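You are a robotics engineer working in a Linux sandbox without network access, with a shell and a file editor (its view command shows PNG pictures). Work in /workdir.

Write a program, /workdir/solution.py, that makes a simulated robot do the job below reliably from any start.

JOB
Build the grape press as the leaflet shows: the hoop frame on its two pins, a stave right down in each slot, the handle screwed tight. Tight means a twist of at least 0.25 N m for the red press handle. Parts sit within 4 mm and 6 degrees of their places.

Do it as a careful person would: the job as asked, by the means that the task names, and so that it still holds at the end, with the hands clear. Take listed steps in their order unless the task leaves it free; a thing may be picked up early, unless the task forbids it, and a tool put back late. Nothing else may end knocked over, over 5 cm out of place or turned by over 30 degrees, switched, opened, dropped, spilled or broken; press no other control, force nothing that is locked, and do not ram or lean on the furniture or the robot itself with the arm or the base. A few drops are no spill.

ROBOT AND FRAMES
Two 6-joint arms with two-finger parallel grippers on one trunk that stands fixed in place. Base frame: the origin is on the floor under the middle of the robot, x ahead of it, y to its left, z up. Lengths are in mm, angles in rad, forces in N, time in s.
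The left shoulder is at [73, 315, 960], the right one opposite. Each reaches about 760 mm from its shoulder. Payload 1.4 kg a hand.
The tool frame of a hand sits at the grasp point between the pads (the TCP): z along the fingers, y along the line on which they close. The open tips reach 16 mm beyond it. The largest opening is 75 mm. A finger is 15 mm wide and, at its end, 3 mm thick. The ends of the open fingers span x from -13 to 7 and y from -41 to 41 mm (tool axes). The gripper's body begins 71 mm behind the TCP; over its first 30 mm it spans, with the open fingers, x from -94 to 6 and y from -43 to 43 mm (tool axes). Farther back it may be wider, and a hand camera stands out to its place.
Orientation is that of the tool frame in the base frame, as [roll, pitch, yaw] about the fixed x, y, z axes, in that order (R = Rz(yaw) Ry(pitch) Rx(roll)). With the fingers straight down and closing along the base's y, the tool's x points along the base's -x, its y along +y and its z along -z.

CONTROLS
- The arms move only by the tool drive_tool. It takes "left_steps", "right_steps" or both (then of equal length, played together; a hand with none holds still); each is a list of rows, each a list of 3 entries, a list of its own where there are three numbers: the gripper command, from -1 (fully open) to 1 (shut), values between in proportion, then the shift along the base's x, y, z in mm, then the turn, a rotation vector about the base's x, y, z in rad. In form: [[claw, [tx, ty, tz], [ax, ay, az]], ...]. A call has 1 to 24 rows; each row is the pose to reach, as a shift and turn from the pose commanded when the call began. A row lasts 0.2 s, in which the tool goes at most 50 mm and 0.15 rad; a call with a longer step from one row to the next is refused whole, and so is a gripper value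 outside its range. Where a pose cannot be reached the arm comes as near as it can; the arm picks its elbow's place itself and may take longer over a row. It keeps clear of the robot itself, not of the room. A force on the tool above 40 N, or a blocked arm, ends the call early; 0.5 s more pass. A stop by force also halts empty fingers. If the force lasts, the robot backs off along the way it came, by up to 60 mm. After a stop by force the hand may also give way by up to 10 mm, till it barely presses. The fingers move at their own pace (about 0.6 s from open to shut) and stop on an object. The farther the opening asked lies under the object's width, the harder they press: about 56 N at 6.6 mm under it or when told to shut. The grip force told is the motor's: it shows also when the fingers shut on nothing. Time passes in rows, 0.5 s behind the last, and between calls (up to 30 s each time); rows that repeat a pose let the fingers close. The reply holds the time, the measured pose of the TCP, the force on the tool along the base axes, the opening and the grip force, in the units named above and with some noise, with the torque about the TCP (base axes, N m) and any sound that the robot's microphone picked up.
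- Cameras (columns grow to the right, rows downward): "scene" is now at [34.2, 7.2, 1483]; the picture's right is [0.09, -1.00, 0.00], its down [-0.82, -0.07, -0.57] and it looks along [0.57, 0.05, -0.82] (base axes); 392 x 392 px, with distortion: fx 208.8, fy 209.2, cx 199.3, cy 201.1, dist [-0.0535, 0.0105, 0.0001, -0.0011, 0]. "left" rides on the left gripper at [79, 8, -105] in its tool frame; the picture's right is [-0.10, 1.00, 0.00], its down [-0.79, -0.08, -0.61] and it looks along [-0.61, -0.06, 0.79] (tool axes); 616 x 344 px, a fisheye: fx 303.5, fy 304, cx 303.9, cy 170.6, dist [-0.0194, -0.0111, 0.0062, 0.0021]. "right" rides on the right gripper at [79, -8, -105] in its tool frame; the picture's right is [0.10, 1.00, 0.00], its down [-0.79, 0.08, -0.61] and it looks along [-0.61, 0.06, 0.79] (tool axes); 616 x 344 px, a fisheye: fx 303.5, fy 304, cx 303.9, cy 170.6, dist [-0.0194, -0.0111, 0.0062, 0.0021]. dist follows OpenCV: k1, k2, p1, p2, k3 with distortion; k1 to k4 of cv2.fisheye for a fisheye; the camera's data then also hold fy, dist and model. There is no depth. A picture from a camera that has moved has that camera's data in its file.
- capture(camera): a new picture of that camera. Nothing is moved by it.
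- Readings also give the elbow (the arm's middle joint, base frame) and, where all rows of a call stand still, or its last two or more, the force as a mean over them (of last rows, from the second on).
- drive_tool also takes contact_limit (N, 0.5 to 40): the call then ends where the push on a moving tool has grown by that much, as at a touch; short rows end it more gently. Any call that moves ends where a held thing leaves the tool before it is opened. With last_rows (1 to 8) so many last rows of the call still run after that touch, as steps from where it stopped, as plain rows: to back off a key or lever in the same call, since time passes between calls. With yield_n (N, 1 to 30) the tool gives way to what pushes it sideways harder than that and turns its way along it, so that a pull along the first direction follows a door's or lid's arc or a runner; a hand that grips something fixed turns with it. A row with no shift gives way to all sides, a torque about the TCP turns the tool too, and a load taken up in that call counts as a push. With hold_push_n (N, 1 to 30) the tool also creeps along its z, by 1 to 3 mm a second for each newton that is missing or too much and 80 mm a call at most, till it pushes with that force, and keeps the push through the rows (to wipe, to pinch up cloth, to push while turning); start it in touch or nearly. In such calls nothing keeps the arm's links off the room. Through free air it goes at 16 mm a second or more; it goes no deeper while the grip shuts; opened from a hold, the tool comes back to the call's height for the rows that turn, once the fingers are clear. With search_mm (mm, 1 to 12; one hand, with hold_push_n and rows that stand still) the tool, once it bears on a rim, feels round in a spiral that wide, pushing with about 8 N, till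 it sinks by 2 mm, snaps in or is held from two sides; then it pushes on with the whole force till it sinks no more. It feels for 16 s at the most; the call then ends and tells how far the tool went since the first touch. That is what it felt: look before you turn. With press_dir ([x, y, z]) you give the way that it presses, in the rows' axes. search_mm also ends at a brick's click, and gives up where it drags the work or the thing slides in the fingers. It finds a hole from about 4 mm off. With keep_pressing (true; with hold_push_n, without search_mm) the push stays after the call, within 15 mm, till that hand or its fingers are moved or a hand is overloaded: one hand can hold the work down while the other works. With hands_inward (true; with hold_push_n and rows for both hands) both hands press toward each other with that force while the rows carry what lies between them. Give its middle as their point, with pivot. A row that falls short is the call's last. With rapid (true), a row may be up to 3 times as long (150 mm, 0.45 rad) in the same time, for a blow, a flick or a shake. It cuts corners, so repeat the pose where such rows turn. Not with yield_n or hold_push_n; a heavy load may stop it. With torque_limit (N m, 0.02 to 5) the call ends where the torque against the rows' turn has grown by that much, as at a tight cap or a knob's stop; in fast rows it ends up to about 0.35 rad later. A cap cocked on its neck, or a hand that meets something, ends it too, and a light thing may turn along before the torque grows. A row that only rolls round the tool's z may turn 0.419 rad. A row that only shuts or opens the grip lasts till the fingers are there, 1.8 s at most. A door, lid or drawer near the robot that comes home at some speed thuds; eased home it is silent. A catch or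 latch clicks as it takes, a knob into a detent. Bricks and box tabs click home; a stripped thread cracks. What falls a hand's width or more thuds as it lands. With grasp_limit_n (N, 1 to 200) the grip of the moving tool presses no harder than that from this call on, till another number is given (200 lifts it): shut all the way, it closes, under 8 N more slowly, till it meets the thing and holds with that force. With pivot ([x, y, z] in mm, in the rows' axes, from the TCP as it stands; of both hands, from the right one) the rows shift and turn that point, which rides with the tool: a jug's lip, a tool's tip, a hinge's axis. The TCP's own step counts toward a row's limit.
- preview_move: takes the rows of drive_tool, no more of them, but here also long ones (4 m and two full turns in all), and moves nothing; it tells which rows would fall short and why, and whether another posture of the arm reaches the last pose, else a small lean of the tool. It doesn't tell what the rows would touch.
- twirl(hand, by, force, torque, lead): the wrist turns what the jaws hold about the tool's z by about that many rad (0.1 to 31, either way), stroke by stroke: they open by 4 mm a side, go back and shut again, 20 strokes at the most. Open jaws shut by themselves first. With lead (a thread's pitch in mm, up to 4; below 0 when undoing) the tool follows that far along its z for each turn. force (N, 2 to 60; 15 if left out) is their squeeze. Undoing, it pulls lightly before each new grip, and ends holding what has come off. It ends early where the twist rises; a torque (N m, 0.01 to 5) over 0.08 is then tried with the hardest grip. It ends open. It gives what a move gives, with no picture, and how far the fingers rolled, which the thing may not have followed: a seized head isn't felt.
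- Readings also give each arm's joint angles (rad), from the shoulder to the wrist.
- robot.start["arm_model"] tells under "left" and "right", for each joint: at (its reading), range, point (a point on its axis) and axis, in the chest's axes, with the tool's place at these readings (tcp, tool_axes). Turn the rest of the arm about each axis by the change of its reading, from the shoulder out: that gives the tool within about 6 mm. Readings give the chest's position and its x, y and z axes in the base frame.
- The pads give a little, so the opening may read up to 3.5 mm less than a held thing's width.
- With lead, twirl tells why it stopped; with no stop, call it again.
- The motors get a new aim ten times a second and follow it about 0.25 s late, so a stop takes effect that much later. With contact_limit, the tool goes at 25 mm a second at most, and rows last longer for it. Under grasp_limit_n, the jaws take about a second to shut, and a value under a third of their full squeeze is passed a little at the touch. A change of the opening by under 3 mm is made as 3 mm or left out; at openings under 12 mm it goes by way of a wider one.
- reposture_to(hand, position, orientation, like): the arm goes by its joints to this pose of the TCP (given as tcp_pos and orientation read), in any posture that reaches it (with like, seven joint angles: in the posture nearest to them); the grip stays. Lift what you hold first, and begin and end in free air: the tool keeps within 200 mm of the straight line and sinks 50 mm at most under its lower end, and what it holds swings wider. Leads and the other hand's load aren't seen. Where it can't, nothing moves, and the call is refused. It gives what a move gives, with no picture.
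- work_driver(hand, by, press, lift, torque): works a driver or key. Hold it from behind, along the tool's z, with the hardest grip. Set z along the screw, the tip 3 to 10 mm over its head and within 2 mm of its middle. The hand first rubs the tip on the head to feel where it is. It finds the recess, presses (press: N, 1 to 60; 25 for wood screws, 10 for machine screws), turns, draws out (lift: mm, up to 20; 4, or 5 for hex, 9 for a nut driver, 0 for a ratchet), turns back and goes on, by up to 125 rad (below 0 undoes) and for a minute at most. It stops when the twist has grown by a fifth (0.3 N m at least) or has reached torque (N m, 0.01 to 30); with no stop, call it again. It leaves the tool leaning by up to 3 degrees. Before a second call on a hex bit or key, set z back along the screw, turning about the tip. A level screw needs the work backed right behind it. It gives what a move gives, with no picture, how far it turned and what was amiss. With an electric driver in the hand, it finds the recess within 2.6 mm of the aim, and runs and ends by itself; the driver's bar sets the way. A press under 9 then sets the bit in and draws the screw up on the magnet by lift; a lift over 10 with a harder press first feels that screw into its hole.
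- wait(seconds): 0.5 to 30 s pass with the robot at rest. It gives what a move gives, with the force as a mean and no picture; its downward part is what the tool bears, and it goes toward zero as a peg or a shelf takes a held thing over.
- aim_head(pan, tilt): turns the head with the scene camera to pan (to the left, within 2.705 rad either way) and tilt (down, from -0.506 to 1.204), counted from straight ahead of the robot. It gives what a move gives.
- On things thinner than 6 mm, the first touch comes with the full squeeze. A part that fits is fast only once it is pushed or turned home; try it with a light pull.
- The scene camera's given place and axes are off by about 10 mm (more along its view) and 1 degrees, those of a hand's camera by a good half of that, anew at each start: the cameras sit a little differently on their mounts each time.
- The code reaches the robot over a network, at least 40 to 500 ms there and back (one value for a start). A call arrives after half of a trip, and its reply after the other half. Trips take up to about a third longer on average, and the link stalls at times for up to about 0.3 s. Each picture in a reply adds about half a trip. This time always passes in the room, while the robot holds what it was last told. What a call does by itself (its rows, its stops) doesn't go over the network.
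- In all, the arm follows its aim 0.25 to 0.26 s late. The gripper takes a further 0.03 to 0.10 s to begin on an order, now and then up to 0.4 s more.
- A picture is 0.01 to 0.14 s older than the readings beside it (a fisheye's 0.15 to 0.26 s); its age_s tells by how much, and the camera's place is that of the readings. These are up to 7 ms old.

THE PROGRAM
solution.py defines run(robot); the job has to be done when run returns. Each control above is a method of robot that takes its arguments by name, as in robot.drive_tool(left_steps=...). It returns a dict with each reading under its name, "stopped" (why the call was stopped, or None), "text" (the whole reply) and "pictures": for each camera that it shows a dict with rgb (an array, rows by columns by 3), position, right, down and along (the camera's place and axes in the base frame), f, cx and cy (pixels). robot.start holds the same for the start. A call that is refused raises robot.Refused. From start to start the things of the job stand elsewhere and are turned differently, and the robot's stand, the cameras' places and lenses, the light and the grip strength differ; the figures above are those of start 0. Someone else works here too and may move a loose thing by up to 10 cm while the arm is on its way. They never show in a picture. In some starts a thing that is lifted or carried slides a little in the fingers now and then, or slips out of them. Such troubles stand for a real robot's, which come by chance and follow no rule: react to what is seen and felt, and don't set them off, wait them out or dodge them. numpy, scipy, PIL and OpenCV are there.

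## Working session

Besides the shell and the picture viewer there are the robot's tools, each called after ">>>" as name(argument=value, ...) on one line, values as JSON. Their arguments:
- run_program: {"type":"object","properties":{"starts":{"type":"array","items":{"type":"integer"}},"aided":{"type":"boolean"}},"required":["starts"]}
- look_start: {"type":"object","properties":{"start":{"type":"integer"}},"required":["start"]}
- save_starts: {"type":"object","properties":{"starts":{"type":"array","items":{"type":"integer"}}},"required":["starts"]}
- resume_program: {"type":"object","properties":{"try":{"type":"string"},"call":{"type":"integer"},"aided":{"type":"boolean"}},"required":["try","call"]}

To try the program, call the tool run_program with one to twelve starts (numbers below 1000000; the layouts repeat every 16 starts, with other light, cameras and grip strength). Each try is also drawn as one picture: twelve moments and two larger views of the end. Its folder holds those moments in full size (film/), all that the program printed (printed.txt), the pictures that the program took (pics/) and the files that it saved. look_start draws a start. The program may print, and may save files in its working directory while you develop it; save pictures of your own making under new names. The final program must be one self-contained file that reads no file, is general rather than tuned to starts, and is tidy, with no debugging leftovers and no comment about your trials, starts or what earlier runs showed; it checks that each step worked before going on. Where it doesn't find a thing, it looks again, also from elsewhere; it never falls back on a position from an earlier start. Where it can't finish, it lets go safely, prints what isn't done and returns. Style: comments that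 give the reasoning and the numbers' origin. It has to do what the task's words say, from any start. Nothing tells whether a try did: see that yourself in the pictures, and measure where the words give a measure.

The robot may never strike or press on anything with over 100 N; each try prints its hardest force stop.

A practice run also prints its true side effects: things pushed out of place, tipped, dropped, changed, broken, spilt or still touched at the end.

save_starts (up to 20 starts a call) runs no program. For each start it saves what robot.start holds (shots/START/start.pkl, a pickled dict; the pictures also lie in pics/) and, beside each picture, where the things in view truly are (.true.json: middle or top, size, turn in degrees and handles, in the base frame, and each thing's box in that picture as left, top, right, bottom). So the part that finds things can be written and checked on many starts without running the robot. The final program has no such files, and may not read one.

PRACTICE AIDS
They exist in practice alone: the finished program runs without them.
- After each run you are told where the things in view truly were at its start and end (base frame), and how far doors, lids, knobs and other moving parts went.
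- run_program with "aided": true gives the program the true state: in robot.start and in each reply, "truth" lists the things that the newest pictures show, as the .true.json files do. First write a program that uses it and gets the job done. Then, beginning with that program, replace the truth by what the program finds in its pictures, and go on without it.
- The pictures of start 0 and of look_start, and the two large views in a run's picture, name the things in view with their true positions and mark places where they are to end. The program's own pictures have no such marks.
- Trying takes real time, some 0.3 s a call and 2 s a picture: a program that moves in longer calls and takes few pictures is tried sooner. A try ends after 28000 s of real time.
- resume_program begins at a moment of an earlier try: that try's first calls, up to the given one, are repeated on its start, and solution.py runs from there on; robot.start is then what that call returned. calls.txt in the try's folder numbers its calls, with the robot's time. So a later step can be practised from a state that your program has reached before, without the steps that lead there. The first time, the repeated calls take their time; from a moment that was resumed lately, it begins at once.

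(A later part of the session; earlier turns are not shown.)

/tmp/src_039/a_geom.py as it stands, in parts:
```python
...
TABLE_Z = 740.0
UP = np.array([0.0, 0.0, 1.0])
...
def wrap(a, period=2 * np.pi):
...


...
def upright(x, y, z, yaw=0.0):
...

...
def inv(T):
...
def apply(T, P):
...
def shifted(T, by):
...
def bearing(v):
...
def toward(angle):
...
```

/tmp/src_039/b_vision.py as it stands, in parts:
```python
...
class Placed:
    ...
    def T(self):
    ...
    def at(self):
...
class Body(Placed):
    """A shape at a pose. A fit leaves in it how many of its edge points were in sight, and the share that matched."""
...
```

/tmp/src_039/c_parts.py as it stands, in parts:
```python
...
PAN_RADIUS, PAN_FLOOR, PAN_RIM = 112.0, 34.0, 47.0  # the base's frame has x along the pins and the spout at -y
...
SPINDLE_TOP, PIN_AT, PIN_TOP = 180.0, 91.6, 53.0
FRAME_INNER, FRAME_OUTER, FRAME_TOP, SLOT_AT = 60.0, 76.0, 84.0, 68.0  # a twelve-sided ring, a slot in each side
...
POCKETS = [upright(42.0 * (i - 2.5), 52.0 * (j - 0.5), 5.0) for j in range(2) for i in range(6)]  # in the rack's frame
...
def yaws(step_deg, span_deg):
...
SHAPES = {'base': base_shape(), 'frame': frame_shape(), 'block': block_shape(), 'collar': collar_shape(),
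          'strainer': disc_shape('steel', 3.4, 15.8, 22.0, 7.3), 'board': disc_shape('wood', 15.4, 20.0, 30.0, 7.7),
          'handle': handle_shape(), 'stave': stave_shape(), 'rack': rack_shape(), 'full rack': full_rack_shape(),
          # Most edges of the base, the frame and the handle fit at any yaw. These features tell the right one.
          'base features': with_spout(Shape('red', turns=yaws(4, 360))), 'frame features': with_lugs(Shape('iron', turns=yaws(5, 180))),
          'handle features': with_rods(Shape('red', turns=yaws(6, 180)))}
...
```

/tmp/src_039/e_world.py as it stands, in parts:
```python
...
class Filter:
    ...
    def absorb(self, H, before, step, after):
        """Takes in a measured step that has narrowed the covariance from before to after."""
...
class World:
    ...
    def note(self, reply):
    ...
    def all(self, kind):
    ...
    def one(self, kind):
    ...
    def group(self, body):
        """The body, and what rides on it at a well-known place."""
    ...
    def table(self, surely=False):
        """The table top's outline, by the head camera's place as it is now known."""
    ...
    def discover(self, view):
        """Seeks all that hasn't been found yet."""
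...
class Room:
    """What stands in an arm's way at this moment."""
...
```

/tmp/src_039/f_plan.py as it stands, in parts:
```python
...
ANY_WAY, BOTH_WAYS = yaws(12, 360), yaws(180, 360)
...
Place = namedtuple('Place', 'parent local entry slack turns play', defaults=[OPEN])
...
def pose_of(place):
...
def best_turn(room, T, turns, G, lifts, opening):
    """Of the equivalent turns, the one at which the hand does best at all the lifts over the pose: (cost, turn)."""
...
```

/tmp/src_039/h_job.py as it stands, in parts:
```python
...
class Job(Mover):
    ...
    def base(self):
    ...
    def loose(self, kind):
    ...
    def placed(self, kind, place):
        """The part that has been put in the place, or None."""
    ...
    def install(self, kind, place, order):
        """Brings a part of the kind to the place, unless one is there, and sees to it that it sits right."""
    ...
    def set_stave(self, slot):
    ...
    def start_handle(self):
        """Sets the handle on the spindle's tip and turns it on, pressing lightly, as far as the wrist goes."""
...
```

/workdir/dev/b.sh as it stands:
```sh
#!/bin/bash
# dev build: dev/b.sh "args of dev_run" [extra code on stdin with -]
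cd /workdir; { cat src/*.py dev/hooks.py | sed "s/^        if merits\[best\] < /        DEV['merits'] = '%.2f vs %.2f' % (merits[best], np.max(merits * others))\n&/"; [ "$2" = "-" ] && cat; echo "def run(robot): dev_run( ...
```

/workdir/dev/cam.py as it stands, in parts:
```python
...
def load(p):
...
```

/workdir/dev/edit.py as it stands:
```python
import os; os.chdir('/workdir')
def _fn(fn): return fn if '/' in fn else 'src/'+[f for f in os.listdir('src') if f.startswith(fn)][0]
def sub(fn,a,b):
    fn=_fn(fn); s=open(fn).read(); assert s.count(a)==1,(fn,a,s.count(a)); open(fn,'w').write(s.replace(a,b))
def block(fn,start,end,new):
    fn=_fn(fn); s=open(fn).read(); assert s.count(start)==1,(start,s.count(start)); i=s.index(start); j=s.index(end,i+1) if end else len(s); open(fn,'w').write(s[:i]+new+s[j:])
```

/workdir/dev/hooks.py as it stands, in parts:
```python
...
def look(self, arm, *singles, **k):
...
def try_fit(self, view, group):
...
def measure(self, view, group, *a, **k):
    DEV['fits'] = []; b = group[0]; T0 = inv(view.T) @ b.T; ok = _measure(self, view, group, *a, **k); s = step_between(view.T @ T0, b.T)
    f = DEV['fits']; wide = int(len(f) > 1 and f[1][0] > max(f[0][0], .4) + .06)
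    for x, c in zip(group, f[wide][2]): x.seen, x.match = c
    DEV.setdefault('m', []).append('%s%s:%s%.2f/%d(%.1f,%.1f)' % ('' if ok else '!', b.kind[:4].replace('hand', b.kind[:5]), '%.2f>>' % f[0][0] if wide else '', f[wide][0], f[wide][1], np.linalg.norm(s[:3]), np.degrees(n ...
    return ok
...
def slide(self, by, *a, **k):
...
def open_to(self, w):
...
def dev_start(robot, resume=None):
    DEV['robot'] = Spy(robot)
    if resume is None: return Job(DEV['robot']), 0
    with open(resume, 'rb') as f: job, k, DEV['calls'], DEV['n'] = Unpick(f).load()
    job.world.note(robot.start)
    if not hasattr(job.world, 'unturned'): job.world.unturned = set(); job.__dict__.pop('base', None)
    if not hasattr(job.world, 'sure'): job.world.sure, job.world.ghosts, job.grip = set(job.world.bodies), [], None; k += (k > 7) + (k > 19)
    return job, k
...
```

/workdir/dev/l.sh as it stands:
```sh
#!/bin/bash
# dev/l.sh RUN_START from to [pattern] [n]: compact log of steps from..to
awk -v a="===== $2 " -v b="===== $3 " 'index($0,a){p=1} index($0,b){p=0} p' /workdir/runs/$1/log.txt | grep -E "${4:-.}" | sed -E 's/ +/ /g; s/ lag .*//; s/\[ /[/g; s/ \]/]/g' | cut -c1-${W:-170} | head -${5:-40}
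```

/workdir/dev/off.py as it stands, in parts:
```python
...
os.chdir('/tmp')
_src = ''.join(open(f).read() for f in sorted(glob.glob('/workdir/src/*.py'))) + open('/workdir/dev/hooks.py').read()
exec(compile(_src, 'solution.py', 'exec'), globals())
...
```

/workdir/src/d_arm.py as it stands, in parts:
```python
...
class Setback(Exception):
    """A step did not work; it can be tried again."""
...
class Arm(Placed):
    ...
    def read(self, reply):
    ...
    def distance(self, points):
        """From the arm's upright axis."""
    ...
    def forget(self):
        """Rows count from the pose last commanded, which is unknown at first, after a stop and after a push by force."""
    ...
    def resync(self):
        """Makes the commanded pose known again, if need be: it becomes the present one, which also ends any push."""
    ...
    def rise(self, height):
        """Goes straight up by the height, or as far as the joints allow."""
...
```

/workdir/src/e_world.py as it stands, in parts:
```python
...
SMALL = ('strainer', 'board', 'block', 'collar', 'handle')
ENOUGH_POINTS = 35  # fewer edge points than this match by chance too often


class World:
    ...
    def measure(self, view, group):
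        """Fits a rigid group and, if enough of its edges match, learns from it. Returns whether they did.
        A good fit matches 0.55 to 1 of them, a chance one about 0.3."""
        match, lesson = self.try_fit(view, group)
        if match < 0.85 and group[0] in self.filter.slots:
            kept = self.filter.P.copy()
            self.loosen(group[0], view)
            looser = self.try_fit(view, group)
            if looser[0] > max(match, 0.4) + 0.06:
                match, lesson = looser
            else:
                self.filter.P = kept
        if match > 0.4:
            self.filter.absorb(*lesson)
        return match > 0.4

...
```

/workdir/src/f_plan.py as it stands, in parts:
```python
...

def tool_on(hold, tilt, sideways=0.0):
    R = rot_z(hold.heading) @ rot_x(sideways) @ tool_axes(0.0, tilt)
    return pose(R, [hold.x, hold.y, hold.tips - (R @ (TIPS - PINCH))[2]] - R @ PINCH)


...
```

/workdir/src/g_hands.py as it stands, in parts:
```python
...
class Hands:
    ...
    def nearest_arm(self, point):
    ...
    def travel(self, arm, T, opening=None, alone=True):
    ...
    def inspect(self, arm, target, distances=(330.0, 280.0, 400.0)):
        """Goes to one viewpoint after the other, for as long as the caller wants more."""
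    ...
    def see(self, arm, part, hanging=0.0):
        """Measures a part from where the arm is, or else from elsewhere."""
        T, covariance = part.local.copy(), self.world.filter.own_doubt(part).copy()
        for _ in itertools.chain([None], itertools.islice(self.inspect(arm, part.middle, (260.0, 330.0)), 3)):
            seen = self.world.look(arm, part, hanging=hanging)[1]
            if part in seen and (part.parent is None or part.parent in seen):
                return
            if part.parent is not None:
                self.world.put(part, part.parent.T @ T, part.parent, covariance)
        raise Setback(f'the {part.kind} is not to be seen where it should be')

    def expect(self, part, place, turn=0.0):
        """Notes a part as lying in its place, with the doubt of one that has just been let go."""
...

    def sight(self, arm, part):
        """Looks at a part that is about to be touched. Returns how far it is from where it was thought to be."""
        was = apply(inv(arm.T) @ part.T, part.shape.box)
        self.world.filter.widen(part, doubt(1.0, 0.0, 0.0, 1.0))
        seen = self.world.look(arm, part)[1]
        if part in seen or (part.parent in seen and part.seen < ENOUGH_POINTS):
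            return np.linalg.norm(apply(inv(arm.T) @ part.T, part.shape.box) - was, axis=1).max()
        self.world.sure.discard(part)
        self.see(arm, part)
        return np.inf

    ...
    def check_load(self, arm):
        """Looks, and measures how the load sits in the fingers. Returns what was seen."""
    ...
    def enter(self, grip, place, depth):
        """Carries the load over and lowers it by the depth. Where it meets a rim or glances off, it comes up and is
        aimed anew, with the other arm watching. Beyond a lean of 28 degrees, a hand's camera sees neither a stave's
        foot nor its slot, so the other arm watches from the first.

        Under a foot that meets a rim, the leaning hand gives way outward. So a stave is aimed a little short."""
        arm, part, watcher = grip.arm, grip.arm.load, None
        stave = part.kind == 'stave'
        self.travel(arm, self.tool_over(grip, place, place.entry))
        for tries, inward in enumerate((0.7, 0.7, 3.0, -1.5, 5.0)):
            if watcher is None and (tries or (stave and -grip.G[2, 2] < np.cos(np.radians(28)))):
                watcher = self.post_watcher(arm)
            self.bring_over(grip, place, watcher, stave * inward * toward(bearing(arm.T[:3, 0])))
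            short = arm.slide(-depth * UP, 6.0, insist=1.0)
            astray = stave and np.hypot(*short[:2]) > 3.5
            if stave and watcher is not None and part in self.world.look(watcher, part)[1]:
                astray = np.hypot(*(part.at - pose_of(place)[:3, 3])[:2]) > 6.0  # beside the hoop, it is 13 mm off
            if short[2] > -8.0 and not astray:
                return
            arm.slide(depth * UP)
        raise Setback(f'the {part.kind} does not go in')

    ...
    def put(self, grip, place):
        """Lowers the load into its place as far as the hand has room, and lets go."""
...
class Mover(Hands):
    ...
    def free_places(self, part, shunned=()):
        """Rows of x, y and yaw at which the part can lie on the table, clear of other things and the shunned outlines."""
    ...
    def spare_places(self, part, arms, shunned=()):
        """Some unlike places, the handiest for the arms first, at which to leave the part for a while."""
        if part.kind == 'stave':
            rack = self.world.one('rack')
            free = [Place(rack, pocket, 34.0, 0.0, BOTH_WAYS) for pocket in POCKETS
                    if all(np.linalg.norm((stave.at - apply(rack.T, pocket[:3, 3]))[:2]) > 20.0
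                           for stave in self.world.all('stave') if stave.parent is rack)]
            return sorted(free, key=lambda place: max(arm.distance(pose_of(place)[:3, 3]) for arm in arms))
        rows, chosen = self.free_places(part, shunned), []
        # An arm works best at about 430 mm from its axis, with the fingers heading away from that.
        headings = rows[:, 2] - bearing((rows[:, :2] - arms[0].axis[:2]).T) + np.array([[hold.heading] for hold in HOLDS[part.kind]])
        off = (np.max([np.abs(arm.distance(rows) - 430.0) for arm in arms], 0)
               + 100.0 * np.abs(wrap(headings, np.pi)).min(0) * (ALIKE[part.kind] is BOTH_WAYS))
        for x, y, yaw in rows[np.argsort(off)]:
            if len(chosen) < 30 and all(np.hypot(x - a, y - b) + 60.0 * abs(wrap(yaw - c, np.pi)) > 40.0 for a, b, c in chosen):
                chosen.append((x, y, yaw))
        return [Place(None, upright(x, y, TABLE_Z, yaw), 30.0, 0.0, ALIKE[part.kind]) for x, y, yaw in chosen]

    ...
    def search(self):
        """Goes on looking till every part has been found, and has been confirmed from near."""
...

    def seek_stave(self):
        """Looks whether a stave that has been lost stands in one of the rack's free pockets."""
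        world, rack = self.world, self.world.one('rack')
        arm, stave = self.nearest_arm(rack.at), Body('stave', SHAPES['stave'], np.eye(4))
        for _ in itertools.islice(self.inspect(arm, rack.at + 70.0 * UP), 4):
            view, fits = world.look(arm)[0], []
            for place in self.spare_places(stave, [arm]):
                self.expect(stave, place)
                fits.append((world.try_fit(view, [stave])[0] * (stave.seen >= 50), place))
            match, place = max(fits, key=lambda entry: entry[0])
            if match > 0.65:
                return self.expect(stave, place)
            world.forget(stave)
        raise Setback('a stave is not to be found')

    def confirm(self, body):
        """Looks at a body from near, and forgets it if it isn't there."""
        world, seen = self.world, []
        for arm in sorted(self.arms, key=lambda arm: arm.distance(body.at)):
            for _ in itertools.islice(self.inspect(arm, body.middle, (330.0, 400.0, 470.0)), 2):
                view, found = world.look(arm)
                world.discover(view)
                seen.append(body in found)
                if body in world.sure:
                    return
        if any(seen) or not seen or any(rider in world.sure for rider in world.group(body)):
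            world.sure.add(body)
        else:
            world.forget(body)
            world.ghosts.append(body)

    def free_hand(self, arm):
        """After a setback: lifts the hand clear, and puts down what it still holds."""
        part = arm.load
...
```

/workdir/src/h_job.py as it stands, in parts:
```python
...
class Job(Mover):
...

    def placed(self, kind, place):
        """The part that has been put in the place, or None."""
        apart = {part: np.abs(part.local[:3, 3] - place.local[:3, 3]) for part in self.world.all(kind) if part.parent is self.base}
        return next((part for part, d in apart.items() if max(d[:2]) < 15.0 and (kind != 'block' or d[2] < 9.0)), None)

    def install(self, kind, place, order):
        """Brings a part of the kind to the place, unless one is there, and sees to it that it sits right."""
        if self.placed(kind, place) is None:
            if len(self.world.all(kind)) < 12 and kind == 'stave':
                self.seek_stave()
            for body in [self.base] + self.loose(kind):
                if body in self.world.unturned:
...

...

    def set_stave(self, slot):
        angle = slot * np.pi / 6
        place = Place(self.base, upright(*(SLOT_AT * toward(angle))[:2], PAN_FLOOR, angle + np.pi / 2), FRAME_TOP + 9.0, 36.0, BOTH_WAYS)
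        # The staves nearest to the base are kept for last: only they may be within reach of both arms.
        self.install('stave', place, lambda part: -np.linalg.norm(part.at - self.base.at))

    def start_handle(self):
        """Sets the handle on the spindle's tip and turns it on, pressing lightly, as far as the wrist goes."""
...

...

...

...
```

```bash
cd /workdir; python - <<'E'
exec(open('/workdir/dev/edit.py').read())
sub('e',"""        if match > 0.4:
            self.filter.absorb(*lesson)
""","""        group[0].match = match
        if match > 0.4:
            self.filter.absorb(*lesson)
""")
sub('/workdir/dev/hooks.py',"""    for x, c in zip(group, f[wide][2]): x.seen, x.match = c
""","")
sub('g',"""            if part in seen and (part.parent is None or part.parent in seen):
                return
            if part.parent is not None:
                self.world.put(part, part.parent.T @ T, part.parent, covariance)
        raise""","""            if part in seen and (part.parent is None or part.parent in seen) and (part.kind != 'stave' or part.match > STAVE_MATCH):
                return
            if part.parent is not None:
                self.world.put(part, part.parent.T @ T, part.parent, covariance)
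        if part.kind == 'stave':
            self.world.forget(part)
        raise""")
sub('e',"""ENOUGH_POINTS = 35  # fewer edge points than this match by chance too often
""","""ENOUGH_POINTS = 35  # fewer edge points than this match by chance too often
STAVE_MATCH = 0.6  # where a stave is missing, its neighbours' edges still match up to half of its own
""")
sub('f',"""def tool_on(""","""def pockets(rack):
    return [Place(rack, pocket, 34.0, 0.0, BOTH_WAYS) for pocket in POCKETS]


def slots(base):
    return [Place(base, upright(*(SLOT_AT * toward(angle))[:2], PAN_FLOOR, angle + np.pi / 2), FRAME_TOP + 9.0, 36.0, BOTH_WAYS)
            for angle in yaws(30, 360)]


def tool_on(""")
block('h',"    def set_stave(self, slot):","    def start_handle(",'''    def set_stave(self, slot):
        # The staves nearest to the base are kept for last: only they may be within reach of both arms.
        self.install('stave', slots(self.base)[slot], lambda part: -np.linalg.norm(part.at - self.base.at))

''')
block('h',"    def placed(self, kind, place):","    def install(","")
sub('g',"""    def sight(self, arm, part):""",'''    def placed(self, kind, place):
        """The part that is in the place, or None."""
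        apart = {part: np.abs(part.local[:3, 3] - place.local[:3, 3]) for part in self.world.all(kind) if part.parent is place.parent}
        return next((part for part, d in apart.items() if max(d[:2]) < 15.0 and (kind != 'block' or d[2] < 9.0)), None)

    def sight(self, arm, part):''')
block('g',"""            rack = self.world.one('rack')
            free = [""","            return sorted(free","""            free = [place for place in pockets(self.world.one('rack')) if self.placed('stave', place) is None]
""")
sub('h',"""            if len(self.world.all(kind)) < 12 and kind == 'stave':
                self.seek_stave()
""","""            if not self.loose(kind):
                raise Setback(f'no {kind} is to be found')
""")
block('g',"    def seek_stave(self):","    def confirm(",'''    def seek_staves(self, places):
        """Looks whether staves that have been lost stand in some of the places."""
        world, holder = self.world, places[0].parent
        arm = self.nearest_arm(holder.at)
        viewpoints = itertools.islice(self.inspect(arm, holder.at + 80.0 * UP), 4)
        while len(world.all('stave')) < len(POCKETS) and next(viewpoints, None) is not None:
            view = world.look(arm)[0]
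            for place in places:
                if self.placed('stave', place) is None:
                    stave = Body('stave', SHAPES['stave'], np.eye(4))
                    self.expect(stave, place)
                    if world.try_fit(view, [stave])[0] < STAVE_MATCH + 0.05 or stave.seen < 50:
                        world.forget(stave)

''')
sub('h',"""        world.discover(view)
        self.search()

    def attempt""","""        world.discover(view)
        self.search()
        self.seek_staves(pockets(world.one('rack')))
        self.seek_staves(slots(self.base))

    def attempt""")
block('g',"    def free_hand(self, arm):",None,'''    def put_back(self, arm):
        """Puts the load in a spare place."""
        part, room = arm.load, Room(self.world, arm, ignore=self.arms)
        for place in self.spare_places(part, [arm]):
            cost, turn = best_turn(room, pose_of(place), place.turns, inv(part.local), (0.0, place.entry), self.grip.hold.opening)
            if cost < np.inf:
                return self.put(self.grip._replace(place_turn=turn), place)

    def set_down(self, arm):
        """The last resort: lowers the load, however it sits in the fingers, till it bears on a free spot of the table."""
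        part, spots = arm.load, self.free_places(arm.load)
        off = np.abs(arm.distance(spots) - 430.0) + 0.3 * np.linalg.norm(spots[:, :2] - part.at[:2], axis=1)
        x, y, _ = spots[np.argmin(off + 500.0 * np.abs(wrap(spots[:, 2] - part.yaw, np.pi)))]
        self.travel(arm, shifted(arm.T, [x, y, TABLE_Z + 50.0] - part.at))
        arm.slide(-52.0 * UP, 6.0)
        arm.load = None
        self.world.forget(part)
        arm.open_to(self.grip.hold.opening)
        arm.rise(60.0)

    def free_hand(self, arm):
        """After a setback: lifts the hand clear, and puts down what it still holds."""
        part = arm.load
        arm.resync()
        if part is not None and arm.width < 4.0:
            self.world.forget(part)
            arm.load = part = None
        if part is None and arm.claw == 1.0 and arm.width > 4.0:
            arm.open_to(arm.width + 12.0)
        lowest = arm.at[2] - 16.0 if part is None else apply(part.T, part.shape.points)[:, 2].min()
        arm.rise(np.clip(TABLE_Z + SPINDLE_TOP + 10.0 - lowest, 0.0, 45.0 if part is None else 160.0))
        if part is not None:
            with contextlib.suppress(Setback):
                self.check_load(arm)
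                self.put_back(arm)
        if arm.load is not None and arm.width >= 4.0:
            self.set_down(arm)
''')
E
grep -n "resync" src/*.py; git -C /workdir status 2>/dev/null | head -2; diff /tmp/src_039/g_hands.py src/g_hands.py | grep -n "resync"; sed -n '/def free_hand/,$p' /tmp/src_037/g_hands.py | head -12
```

```text
src/d_arm.py:84:    def resync(self):
src/d_arm.py:183:                self.resync()
src/g_hands.py:24:            arm.resync()
src/g_hands.py:35:        arm.resync()
src/g_hands.py:357:        arm.resync()
src/g_hands.py:455:        arm.resync()
137:>         arm.resync()
    def free_hand(self, arm):
        """After a setback: lifts the hand clear, and puts down what it still holds."""
        part = arm.load
        if part is not None and arm.width < 4.0:
            self.world.forget(part)
            arm.load = part = None
        if part is None and arm.claw == 1.0 and arm.width > 4.0:
            arm.open_to(arm.width + 12.0)
        lowest = arm.at[2] - 16.0 if part is None else apply(part.T, part.shape.points)[:, 2].min()
        arm.rise(np.clip(TABLE_Z + SPINDLE_TOP + 10.0 - lowest, 0.0, 45.0 if part is None else 160.0))
        if part is not None:
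            self.world.look(arm, part)
```

```bash
cd /workdir; python - <<'E'
exec(open('/workdir/dev/edit.py').read())
block('g',"    def free_hand(self, arm):",None,'''    def lift_clear(self, arm):
        part = arm.load
        if part is not None and arm.width < 4.0:  # it has slipped out
            self.world.forget(part)
            arm.load = part = None
        if part is None and arm.claw == 1.0 and arm.width > 4.0:
            arm.open_to(arm.width + 12.0)
        lowest = arm.at[2] - 16.0 if part is None else apply(part.T, part.shape.points)[:, 2].min()
        arm.rise(np.clip(TABLE_Z + SPINDLE_TOP + 10.0 - lowest, 0.0, 45.0 if part is None else 160.0))

    def free_hand(self, arm):
        """After a setback: lifts the hand clear, and puts down what it still holds."""
        self.lift_clear(arm)
        for put_down in (self.put_back, self.set_down):
            try:
                if arm.load is not None:
                    put_down(arm)
            except Setback:
                self.lift_clear(arm)
        if arm.load is not None:
            raise Setback(f'there is no place for the {arm.load.kind} in the {arm.side} hand')
''')
sub('/workdir/dev/hooks.py',"    job.world.note(robot.start)\n","    job.world.note(robot.start)\n    for a in job.arms: a.in_step = False\n")
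E
python dev/dry.py 8 | cut -c1-200; dev/b.sh "resume='/workdir/runs/037_start104/ck09.pkl', last=16"; grep "===== 9 " runs/037_start10[457]/log.txt
```

```text
8 4s [base L t10 roll27 lw0.61 [-96.  24.]] L494 R568 | stR37/0.96(0.52) boR37/0.77(0.47) blL31/0.79(0.34) blR47/0.87(0.53) blR47/0.78(0.41) frL18/0.50>T(0.66) frL47/1.01(0.71) stL37/0.58 w390/0.9(0.5
runs/037_start104/log.txt: 486.4 c229 ===== 9 stave 1
runs/037_start105/log.txt: 530.7 c263 ===== 9 stave 1
runs/037_start107/log.txt: 490.0 c235 ===== 9 stave 1
```

>>> resume_program(try="037_start104", call=229, aided=true)

```text
start 104: the program ran to its end; ended at 985 s after 249 calls; force stops 0; side effects: none; picture: runs/040_start104/film.png
truly, at the start (base frame, mm): grape press base middle [584.0, 41.0, 830.0], turned -92.0 degrees; steel strainer middle [594.0, -207.0, 751.0], turned -77.0 degrees; round pressing board middle [620.0, -389.0, 755.0], turned -74.0 degrees; pressing block middle [441.0, -275.0, 749.0], turned -46.0 degrees; pressing block middle [453.0, -162.0, 749.0], turned -115.0 degrees; pressing block middle [384.0, -103.0, 749.0], turned -92.0 degrees; brass thrust collar middle [489.0, -405.0, 751.0], turned 98.0 degrees; slotted hoop frame middle [588.0, 312.0, 782.0], turned -87.0 degrees; oak stave middle [371.0, 436.0, 802.0], turned -86.0 degrees; oak stave middle [374.0, 394.0, 802.0], turned -86.0 degrees; oak stave middle [377.0, 352.0, 802.0], turned -86.0 degrees; oak stave middle [380.0, 310.0, 802.0], turned -86.0 degrees; oak stave middle [384.0, 268.0, 802.0], turned -86.0 degrees; oak stave middle [387.0, 226.0, 802.0], turned -86.0 degrees; oak stave middle [423.0, 440.0, 802.0], turned -86.0 degrees; oak stave middle [426.0, 398.0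, 802.0], turned -86.0 degrees
truly, at the end (base frame, mm): grape press base middle [449.0, 22.0, 830.0], turned -89.0 degrees; steel strainer middle [459.0, 22.0, 785.0], turned -38.0 degrees; round pressing board middle [459.0, 22.0, 811.0], turned -23.0 degrees; pressing block middle [459.0, 23.0, 853.0], turned 2.0 degrees; pressing block middle [460.0, 23.0, 835.0], turned -89.0 degrees; pressing block middle [461.0, 21.0, 871.0], turned -89.0 degrees; brass thrust collar middle [489.0, -405.0, 751.0], turned 98.0 degrees; slotted hoop frame middle [460.0, 23.0, 816.0], turned -89.0 degrees; oak stave middle [462.0, -46.0, 832.0], turned -179.0 degrees; oak stave middle [520.0, -11.0, 832.0], turned -119.0 degrees; oak stave middle [518.0, 58.0, 832.0], turned 121.0 degrees; oak stave middle [459.0, 91.0, 832.0], turned -179.0 degrees; oak stave middle [383.0, 268.0, 802.0], turned -86.0 degrees; oak stave middle [387.0, 226.0, 802.0], turned -86.0 degrees; oak stave middle [496.0, -36.0, 832.0], turned -149.0 degrees; oak stave middle [528.0, 24.0, 832.0], turned -89.0 degrees
```

```bash
cd /workdir; python dev/st.py 040 | cut -c1-400; W=170 dev/l.sh 040_start104 9 15 'foot|watcher|PRINT|MISFIT|grip stave|-26' 70
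```

```text
40_start104 W47 x x x ok | W42 ok | W42 ok | W42 ok | T37 ok | T25 ok | W37 ok | W25 ok
 0.0 c229 grip stave left hold [1.6 0. 0. 98. 26. 35.] tilt 47 turns 180 180 0.1s
 505.8 c236 slide [-0. -0. -26.] short [0.4 -0.6 -0.5] F [-0.5, 1.0, 0.2]
 526.8 c244 watcher far 391 across 0.84 elev 34
 526.8 c245 foot r/t/z [0.9 1.2 8.9] mid [0.6 1. 8.4] TRUE mid [2.2 -0.2 6.] tilt 1
 526.8 c246 foot r/t/z [4.2 -1.3 8.] mid [3.5 -1.4 7.5] TRUE mid [2.2 -0.2 6.] tilt 1
 530.3 c248 foot r/t/z [-0.9 1.5 8.4] mid [-0.9 1.5 7.9] TRUE mid [-1.7 2.8 7.] tilt 0
 530.3 c249 foot r/t/z [-0.6 1.4 8.6] mid [-0.6 1.4 8.1] TRUE mid [-1.7 2.8 7.] tilt 0
 537.3 c253 slide [-0. -0. -26.] short [1.6 1.3 -11.6] F [-2.6, 0.0, 3.5]
 537.3 c254 foot r/t/z [1.5 -1.6 -5.1] mid [0.8 -1.5 -5.7] TRUE mid [-0.8 0.8 -5.] tilt 1
 539.8 c256 foot r/t/z [-0.1 -1.3 8.9] mid [-0.3 -0.7 8.4] TRUE mid [-1.8 0.8 7.] tilt 1
 539.8 c257 foot r/t/z [-0.3 -1.4 9.] mid [-0.4 -0.9 8.4] TRUE mid [-1.8 0.8 7.] tilt 1
 546.0 c260 slide [-0. -0. -26.] short [1.4 0.7 -10.1] F [-0.3, 0.7, 3.5]
 546.0 c261 foot r/t/z [1.4 -1.2 -6.4] mid [0.6 -1.2 -7.] TRUE mid [-0.8 0.8 -8.] tilt 0
 548.4 c263 foot r/t/z [0.3 -1.6 7.6] mid [-0. -0.9 7.1] TRUE mid [-0.8 0.8 6.] tilt 1
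 548.4 c264 foot r/t/z [0.5 -1.9 7.5] mid [0.2 -1.1 7.] TRUE mid [-0.8 0.8 6.] tilt 1
 554.5 c267 slide [-0. -0. -26.] short [1.6 1.2 -12.6] F [-0.6, 2.1, 3.9]
 554.5 c268 foot r/t/z [0.5 -0.7 -4.1] mid [-0.6 -1.1 -4.6] TRUE mid [-0.8 0.8 -5.] tilt 1
 556.9 c270 foot r/t/z [-0.4 -1.3 9.1] mid [-0.8 -1. 8.6] TRUE mid [-1.8 0.8 7.] tilt 0
 556.9 c271 foot r/t/z [-0.3 -1.6 9.1] mid [-0.7 -1.2 8.6] TRUE mid [-1.8 0.8 7.] tilt 0
 562.2 c273 slide [-0. -0. -26.] short [0.3 -0.5 -0.3] F [1.4, -0.8, 0.6]
 562.2 c274 foot r/t/z [0.8 -1. -16.9] mid [0.9 -0.7 -17.4] TRUE mid [0.2 0.8 -19.] tilt 1
 583.7 c284 MISFIT stave high 0.7 tilt 0.3 turn 1.7 xy [0.1 -0.]
 583.7 c284 grip stave left hold [1.6 0. 0. 98. 26. 35.] tilt 42 turns 180 180 0.1s
 600.2 c291 slide [-0. -0. -26.] short [0.4 -0.8 -0.7] F [-0.2, 0.2, -0.2]
 619.4 c298 watcher far 391 across 1.00 elev 35
 619.4 c299 foot r/t/z [1.6 0.1 9.7] mid [1.3 0. 9.2] TRUE mid [1.8 1.2 7.] tilt 0
 619.4 c300 foot r/t/z [3.3 -0.1 9.5] mid [2.5 -0.2 9.] TRUE mid [1.8 1.2 7.] tilt 0
 625.7 c303 slide [-0. -0. -26.] short [0.3 1.5 -5.6] F [-1.9, 0.7, 0.2]
 625.7 c304 foot r/t/z [1.7 -1.4 -11.3] mid [0.9 -1.2 -11.8] TRUE mid [0.9 1.7 -14.] tilt 1
 644.9 c314 MISFIT stave high 0.1 tilt 0.2 turn 0.4 xy [0.1 -0.1]
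 644.9 c314 grip stave left hold [1.6 0. 0. 98. 26. 35.] tilt 42 turns 180 180 0.1s
 660.7 c321 slide [-0. -0. -26.] short [0.7 -0.2 -0.7] F [-0.2, 0.3, 1.2]
 679.2 c328 watcher far 390 across 0.89 elev 35
 679.2 c329 foot r/t/z [1. -0.3 10.7] mid [0.5 -0. 10.2] TRUE mid [3.8 -1.6 8.] tilt 1
 679.2 c330 foot r/t/z [4.5 -1. 10.2] mid [3.4 -0.7 9.7] TRUE mid [3.8 -1.6 8.] tilt 1
 685.5 c333 slide [-0. -0. -26.] short [-0.9 -0.4 0.5] F [-1.0, 0.2, -0.6]
 685.5 c334 foot r/t/z [0.2 0.6 -17.6] mid [-0.1 0.7 -18.1] TRUE mid [0.1 0.9 -19.] tilt 0
 704.3 c344 MISFIT stave high 0.9 tilt 0.2 turn 1.5 xy [0.1 -0.1]
 704.3 c344 grip stave left hold [1.6 0. 0. 98. 26. 35.] tilt 42 turns 180 180 0.1s
 719.4 c351 slide [-0. -0. -26.] short [-0. -0.3 -1.7] F [0.7, 0.9, 0.0]
 739.5 c358 watcher far 389 across 0.85 elev 35
 739.5 c359 foot r/t/z [-1.4 -1. 9.6] mid [-0.8 -0.7 9.1] TRUE mid [-0. -2.4 7.] tilt 1
 739.5 c360 foot r/t/z [-0.7 -1.4 9.4] mid [-0.4 -1.1 8.9] TRUE mid [-0. -2.4 7.] tilt 1
 748.4 c365 slide [-0. -0. -26.] short [-0.2 -0.8 0.1] F [-0.1, -0.3, -0.4]
 748.4 c366 foot r/t/z [-0.2 0.8 -17.] mid [-0.3 0.8 -17.5] TRUE mid [0. 0.6 -18.] tilt 1
 770.3 c376 MISFIT stave high 0.4 tilt 0.1 turn 0.7 xy [-0. 0.1]
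 770.3 c376 grip stave left hold [0. 0. 0. 98. 10. 20.] tilt 37 turns 0 180 0.1s
 787.9 c383 slide [-0. -0. -26.] short [-0.6 0.5 -1.3] F [0.3, -0.3, 1.1]
 810.4 c390 watcher far 389 across 0.99 elev 35
 810.4 c391 foot r/t/z [0.3 1.1 12.] mid [0.3 1.1 11.5] TRUE mid [-0. -1.4 10.] tilt 1
 810.4 c392 foot r/t/z [0.2 -2. 11.5] mid [0.1 -1.4 11.] TRUE mid [-0. -1.4 10.] tilt 1
 818.1 c395 slide [-0. -0. -26.] short [-0.6 -0. -0.2] F [2.1, -0.4, 0.4]
 818.1 c396 foot r/t/z [0.2 0.7 -16.9] mid [0.3 0.6 -17.4] TRUE mid [0.2 0.8 -19.] tilt 0
 838.9 c406 MISFIT stave high 0.4 tilt 0.2 turn 0.4 xy [-0.2 0.1]
 838.9 c406 grip stave left hold [0. 0. 0. 98. 10. 20.] tilt 25 turns 0 180 0.1s
 855.9 c414 slide [-0. -0. -26.] short [0.6 0.2 1.6] F [-1.0, 0.0, -0.4]
 869.6 c420 foot r/t/z [0.9 0.1 8.4] mid [0.5 -0. 7.9]
 876.3 c423 slide [-0. -0. -26.] short [-0.1 -1.5 -0.5] F [2.2, 0.3, 0.2]
 884.3 c429 MISFIT stave high 0.7 tilt 0.4 turn 0.2 xy [-0.1 -0.]
```

```bash
cd /workdir; python - <<'E'
exec(open('/workdir/dev/edit.py').read())
sub('g',"""foot nor its slot, so the other arm watches from the first.

        Under a foot that meets a rim, the leaning hand gives way outward. So a stave is aimed a little short.\"\"\"""","""foot nor its slot, so the other arm watches from the first.\"\"\"""")
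sub('g',"""        for tries, inward in enumerate((0.7, 0.7, 3.0, -1.5, 5.0)):
""","""        # The looks are good to about 1 mm, which is also a slot's play; later tries feel round the aim.
        for tries, (x, y) in enumerate([(0, 0), (0, 0), (0, -1.5), (0, 1.5), (-1.5, 0), (1.5, 0), (0, -3), (0, 3)]):
""")
sub('g',"stave * inward * toward(bearing(arm.T[:3, 0])))","pose_of(place)[:3, :3] @ [x, y, 0.0])")
E
dev/b.sh ""; echo ok
```

```text
ok
```

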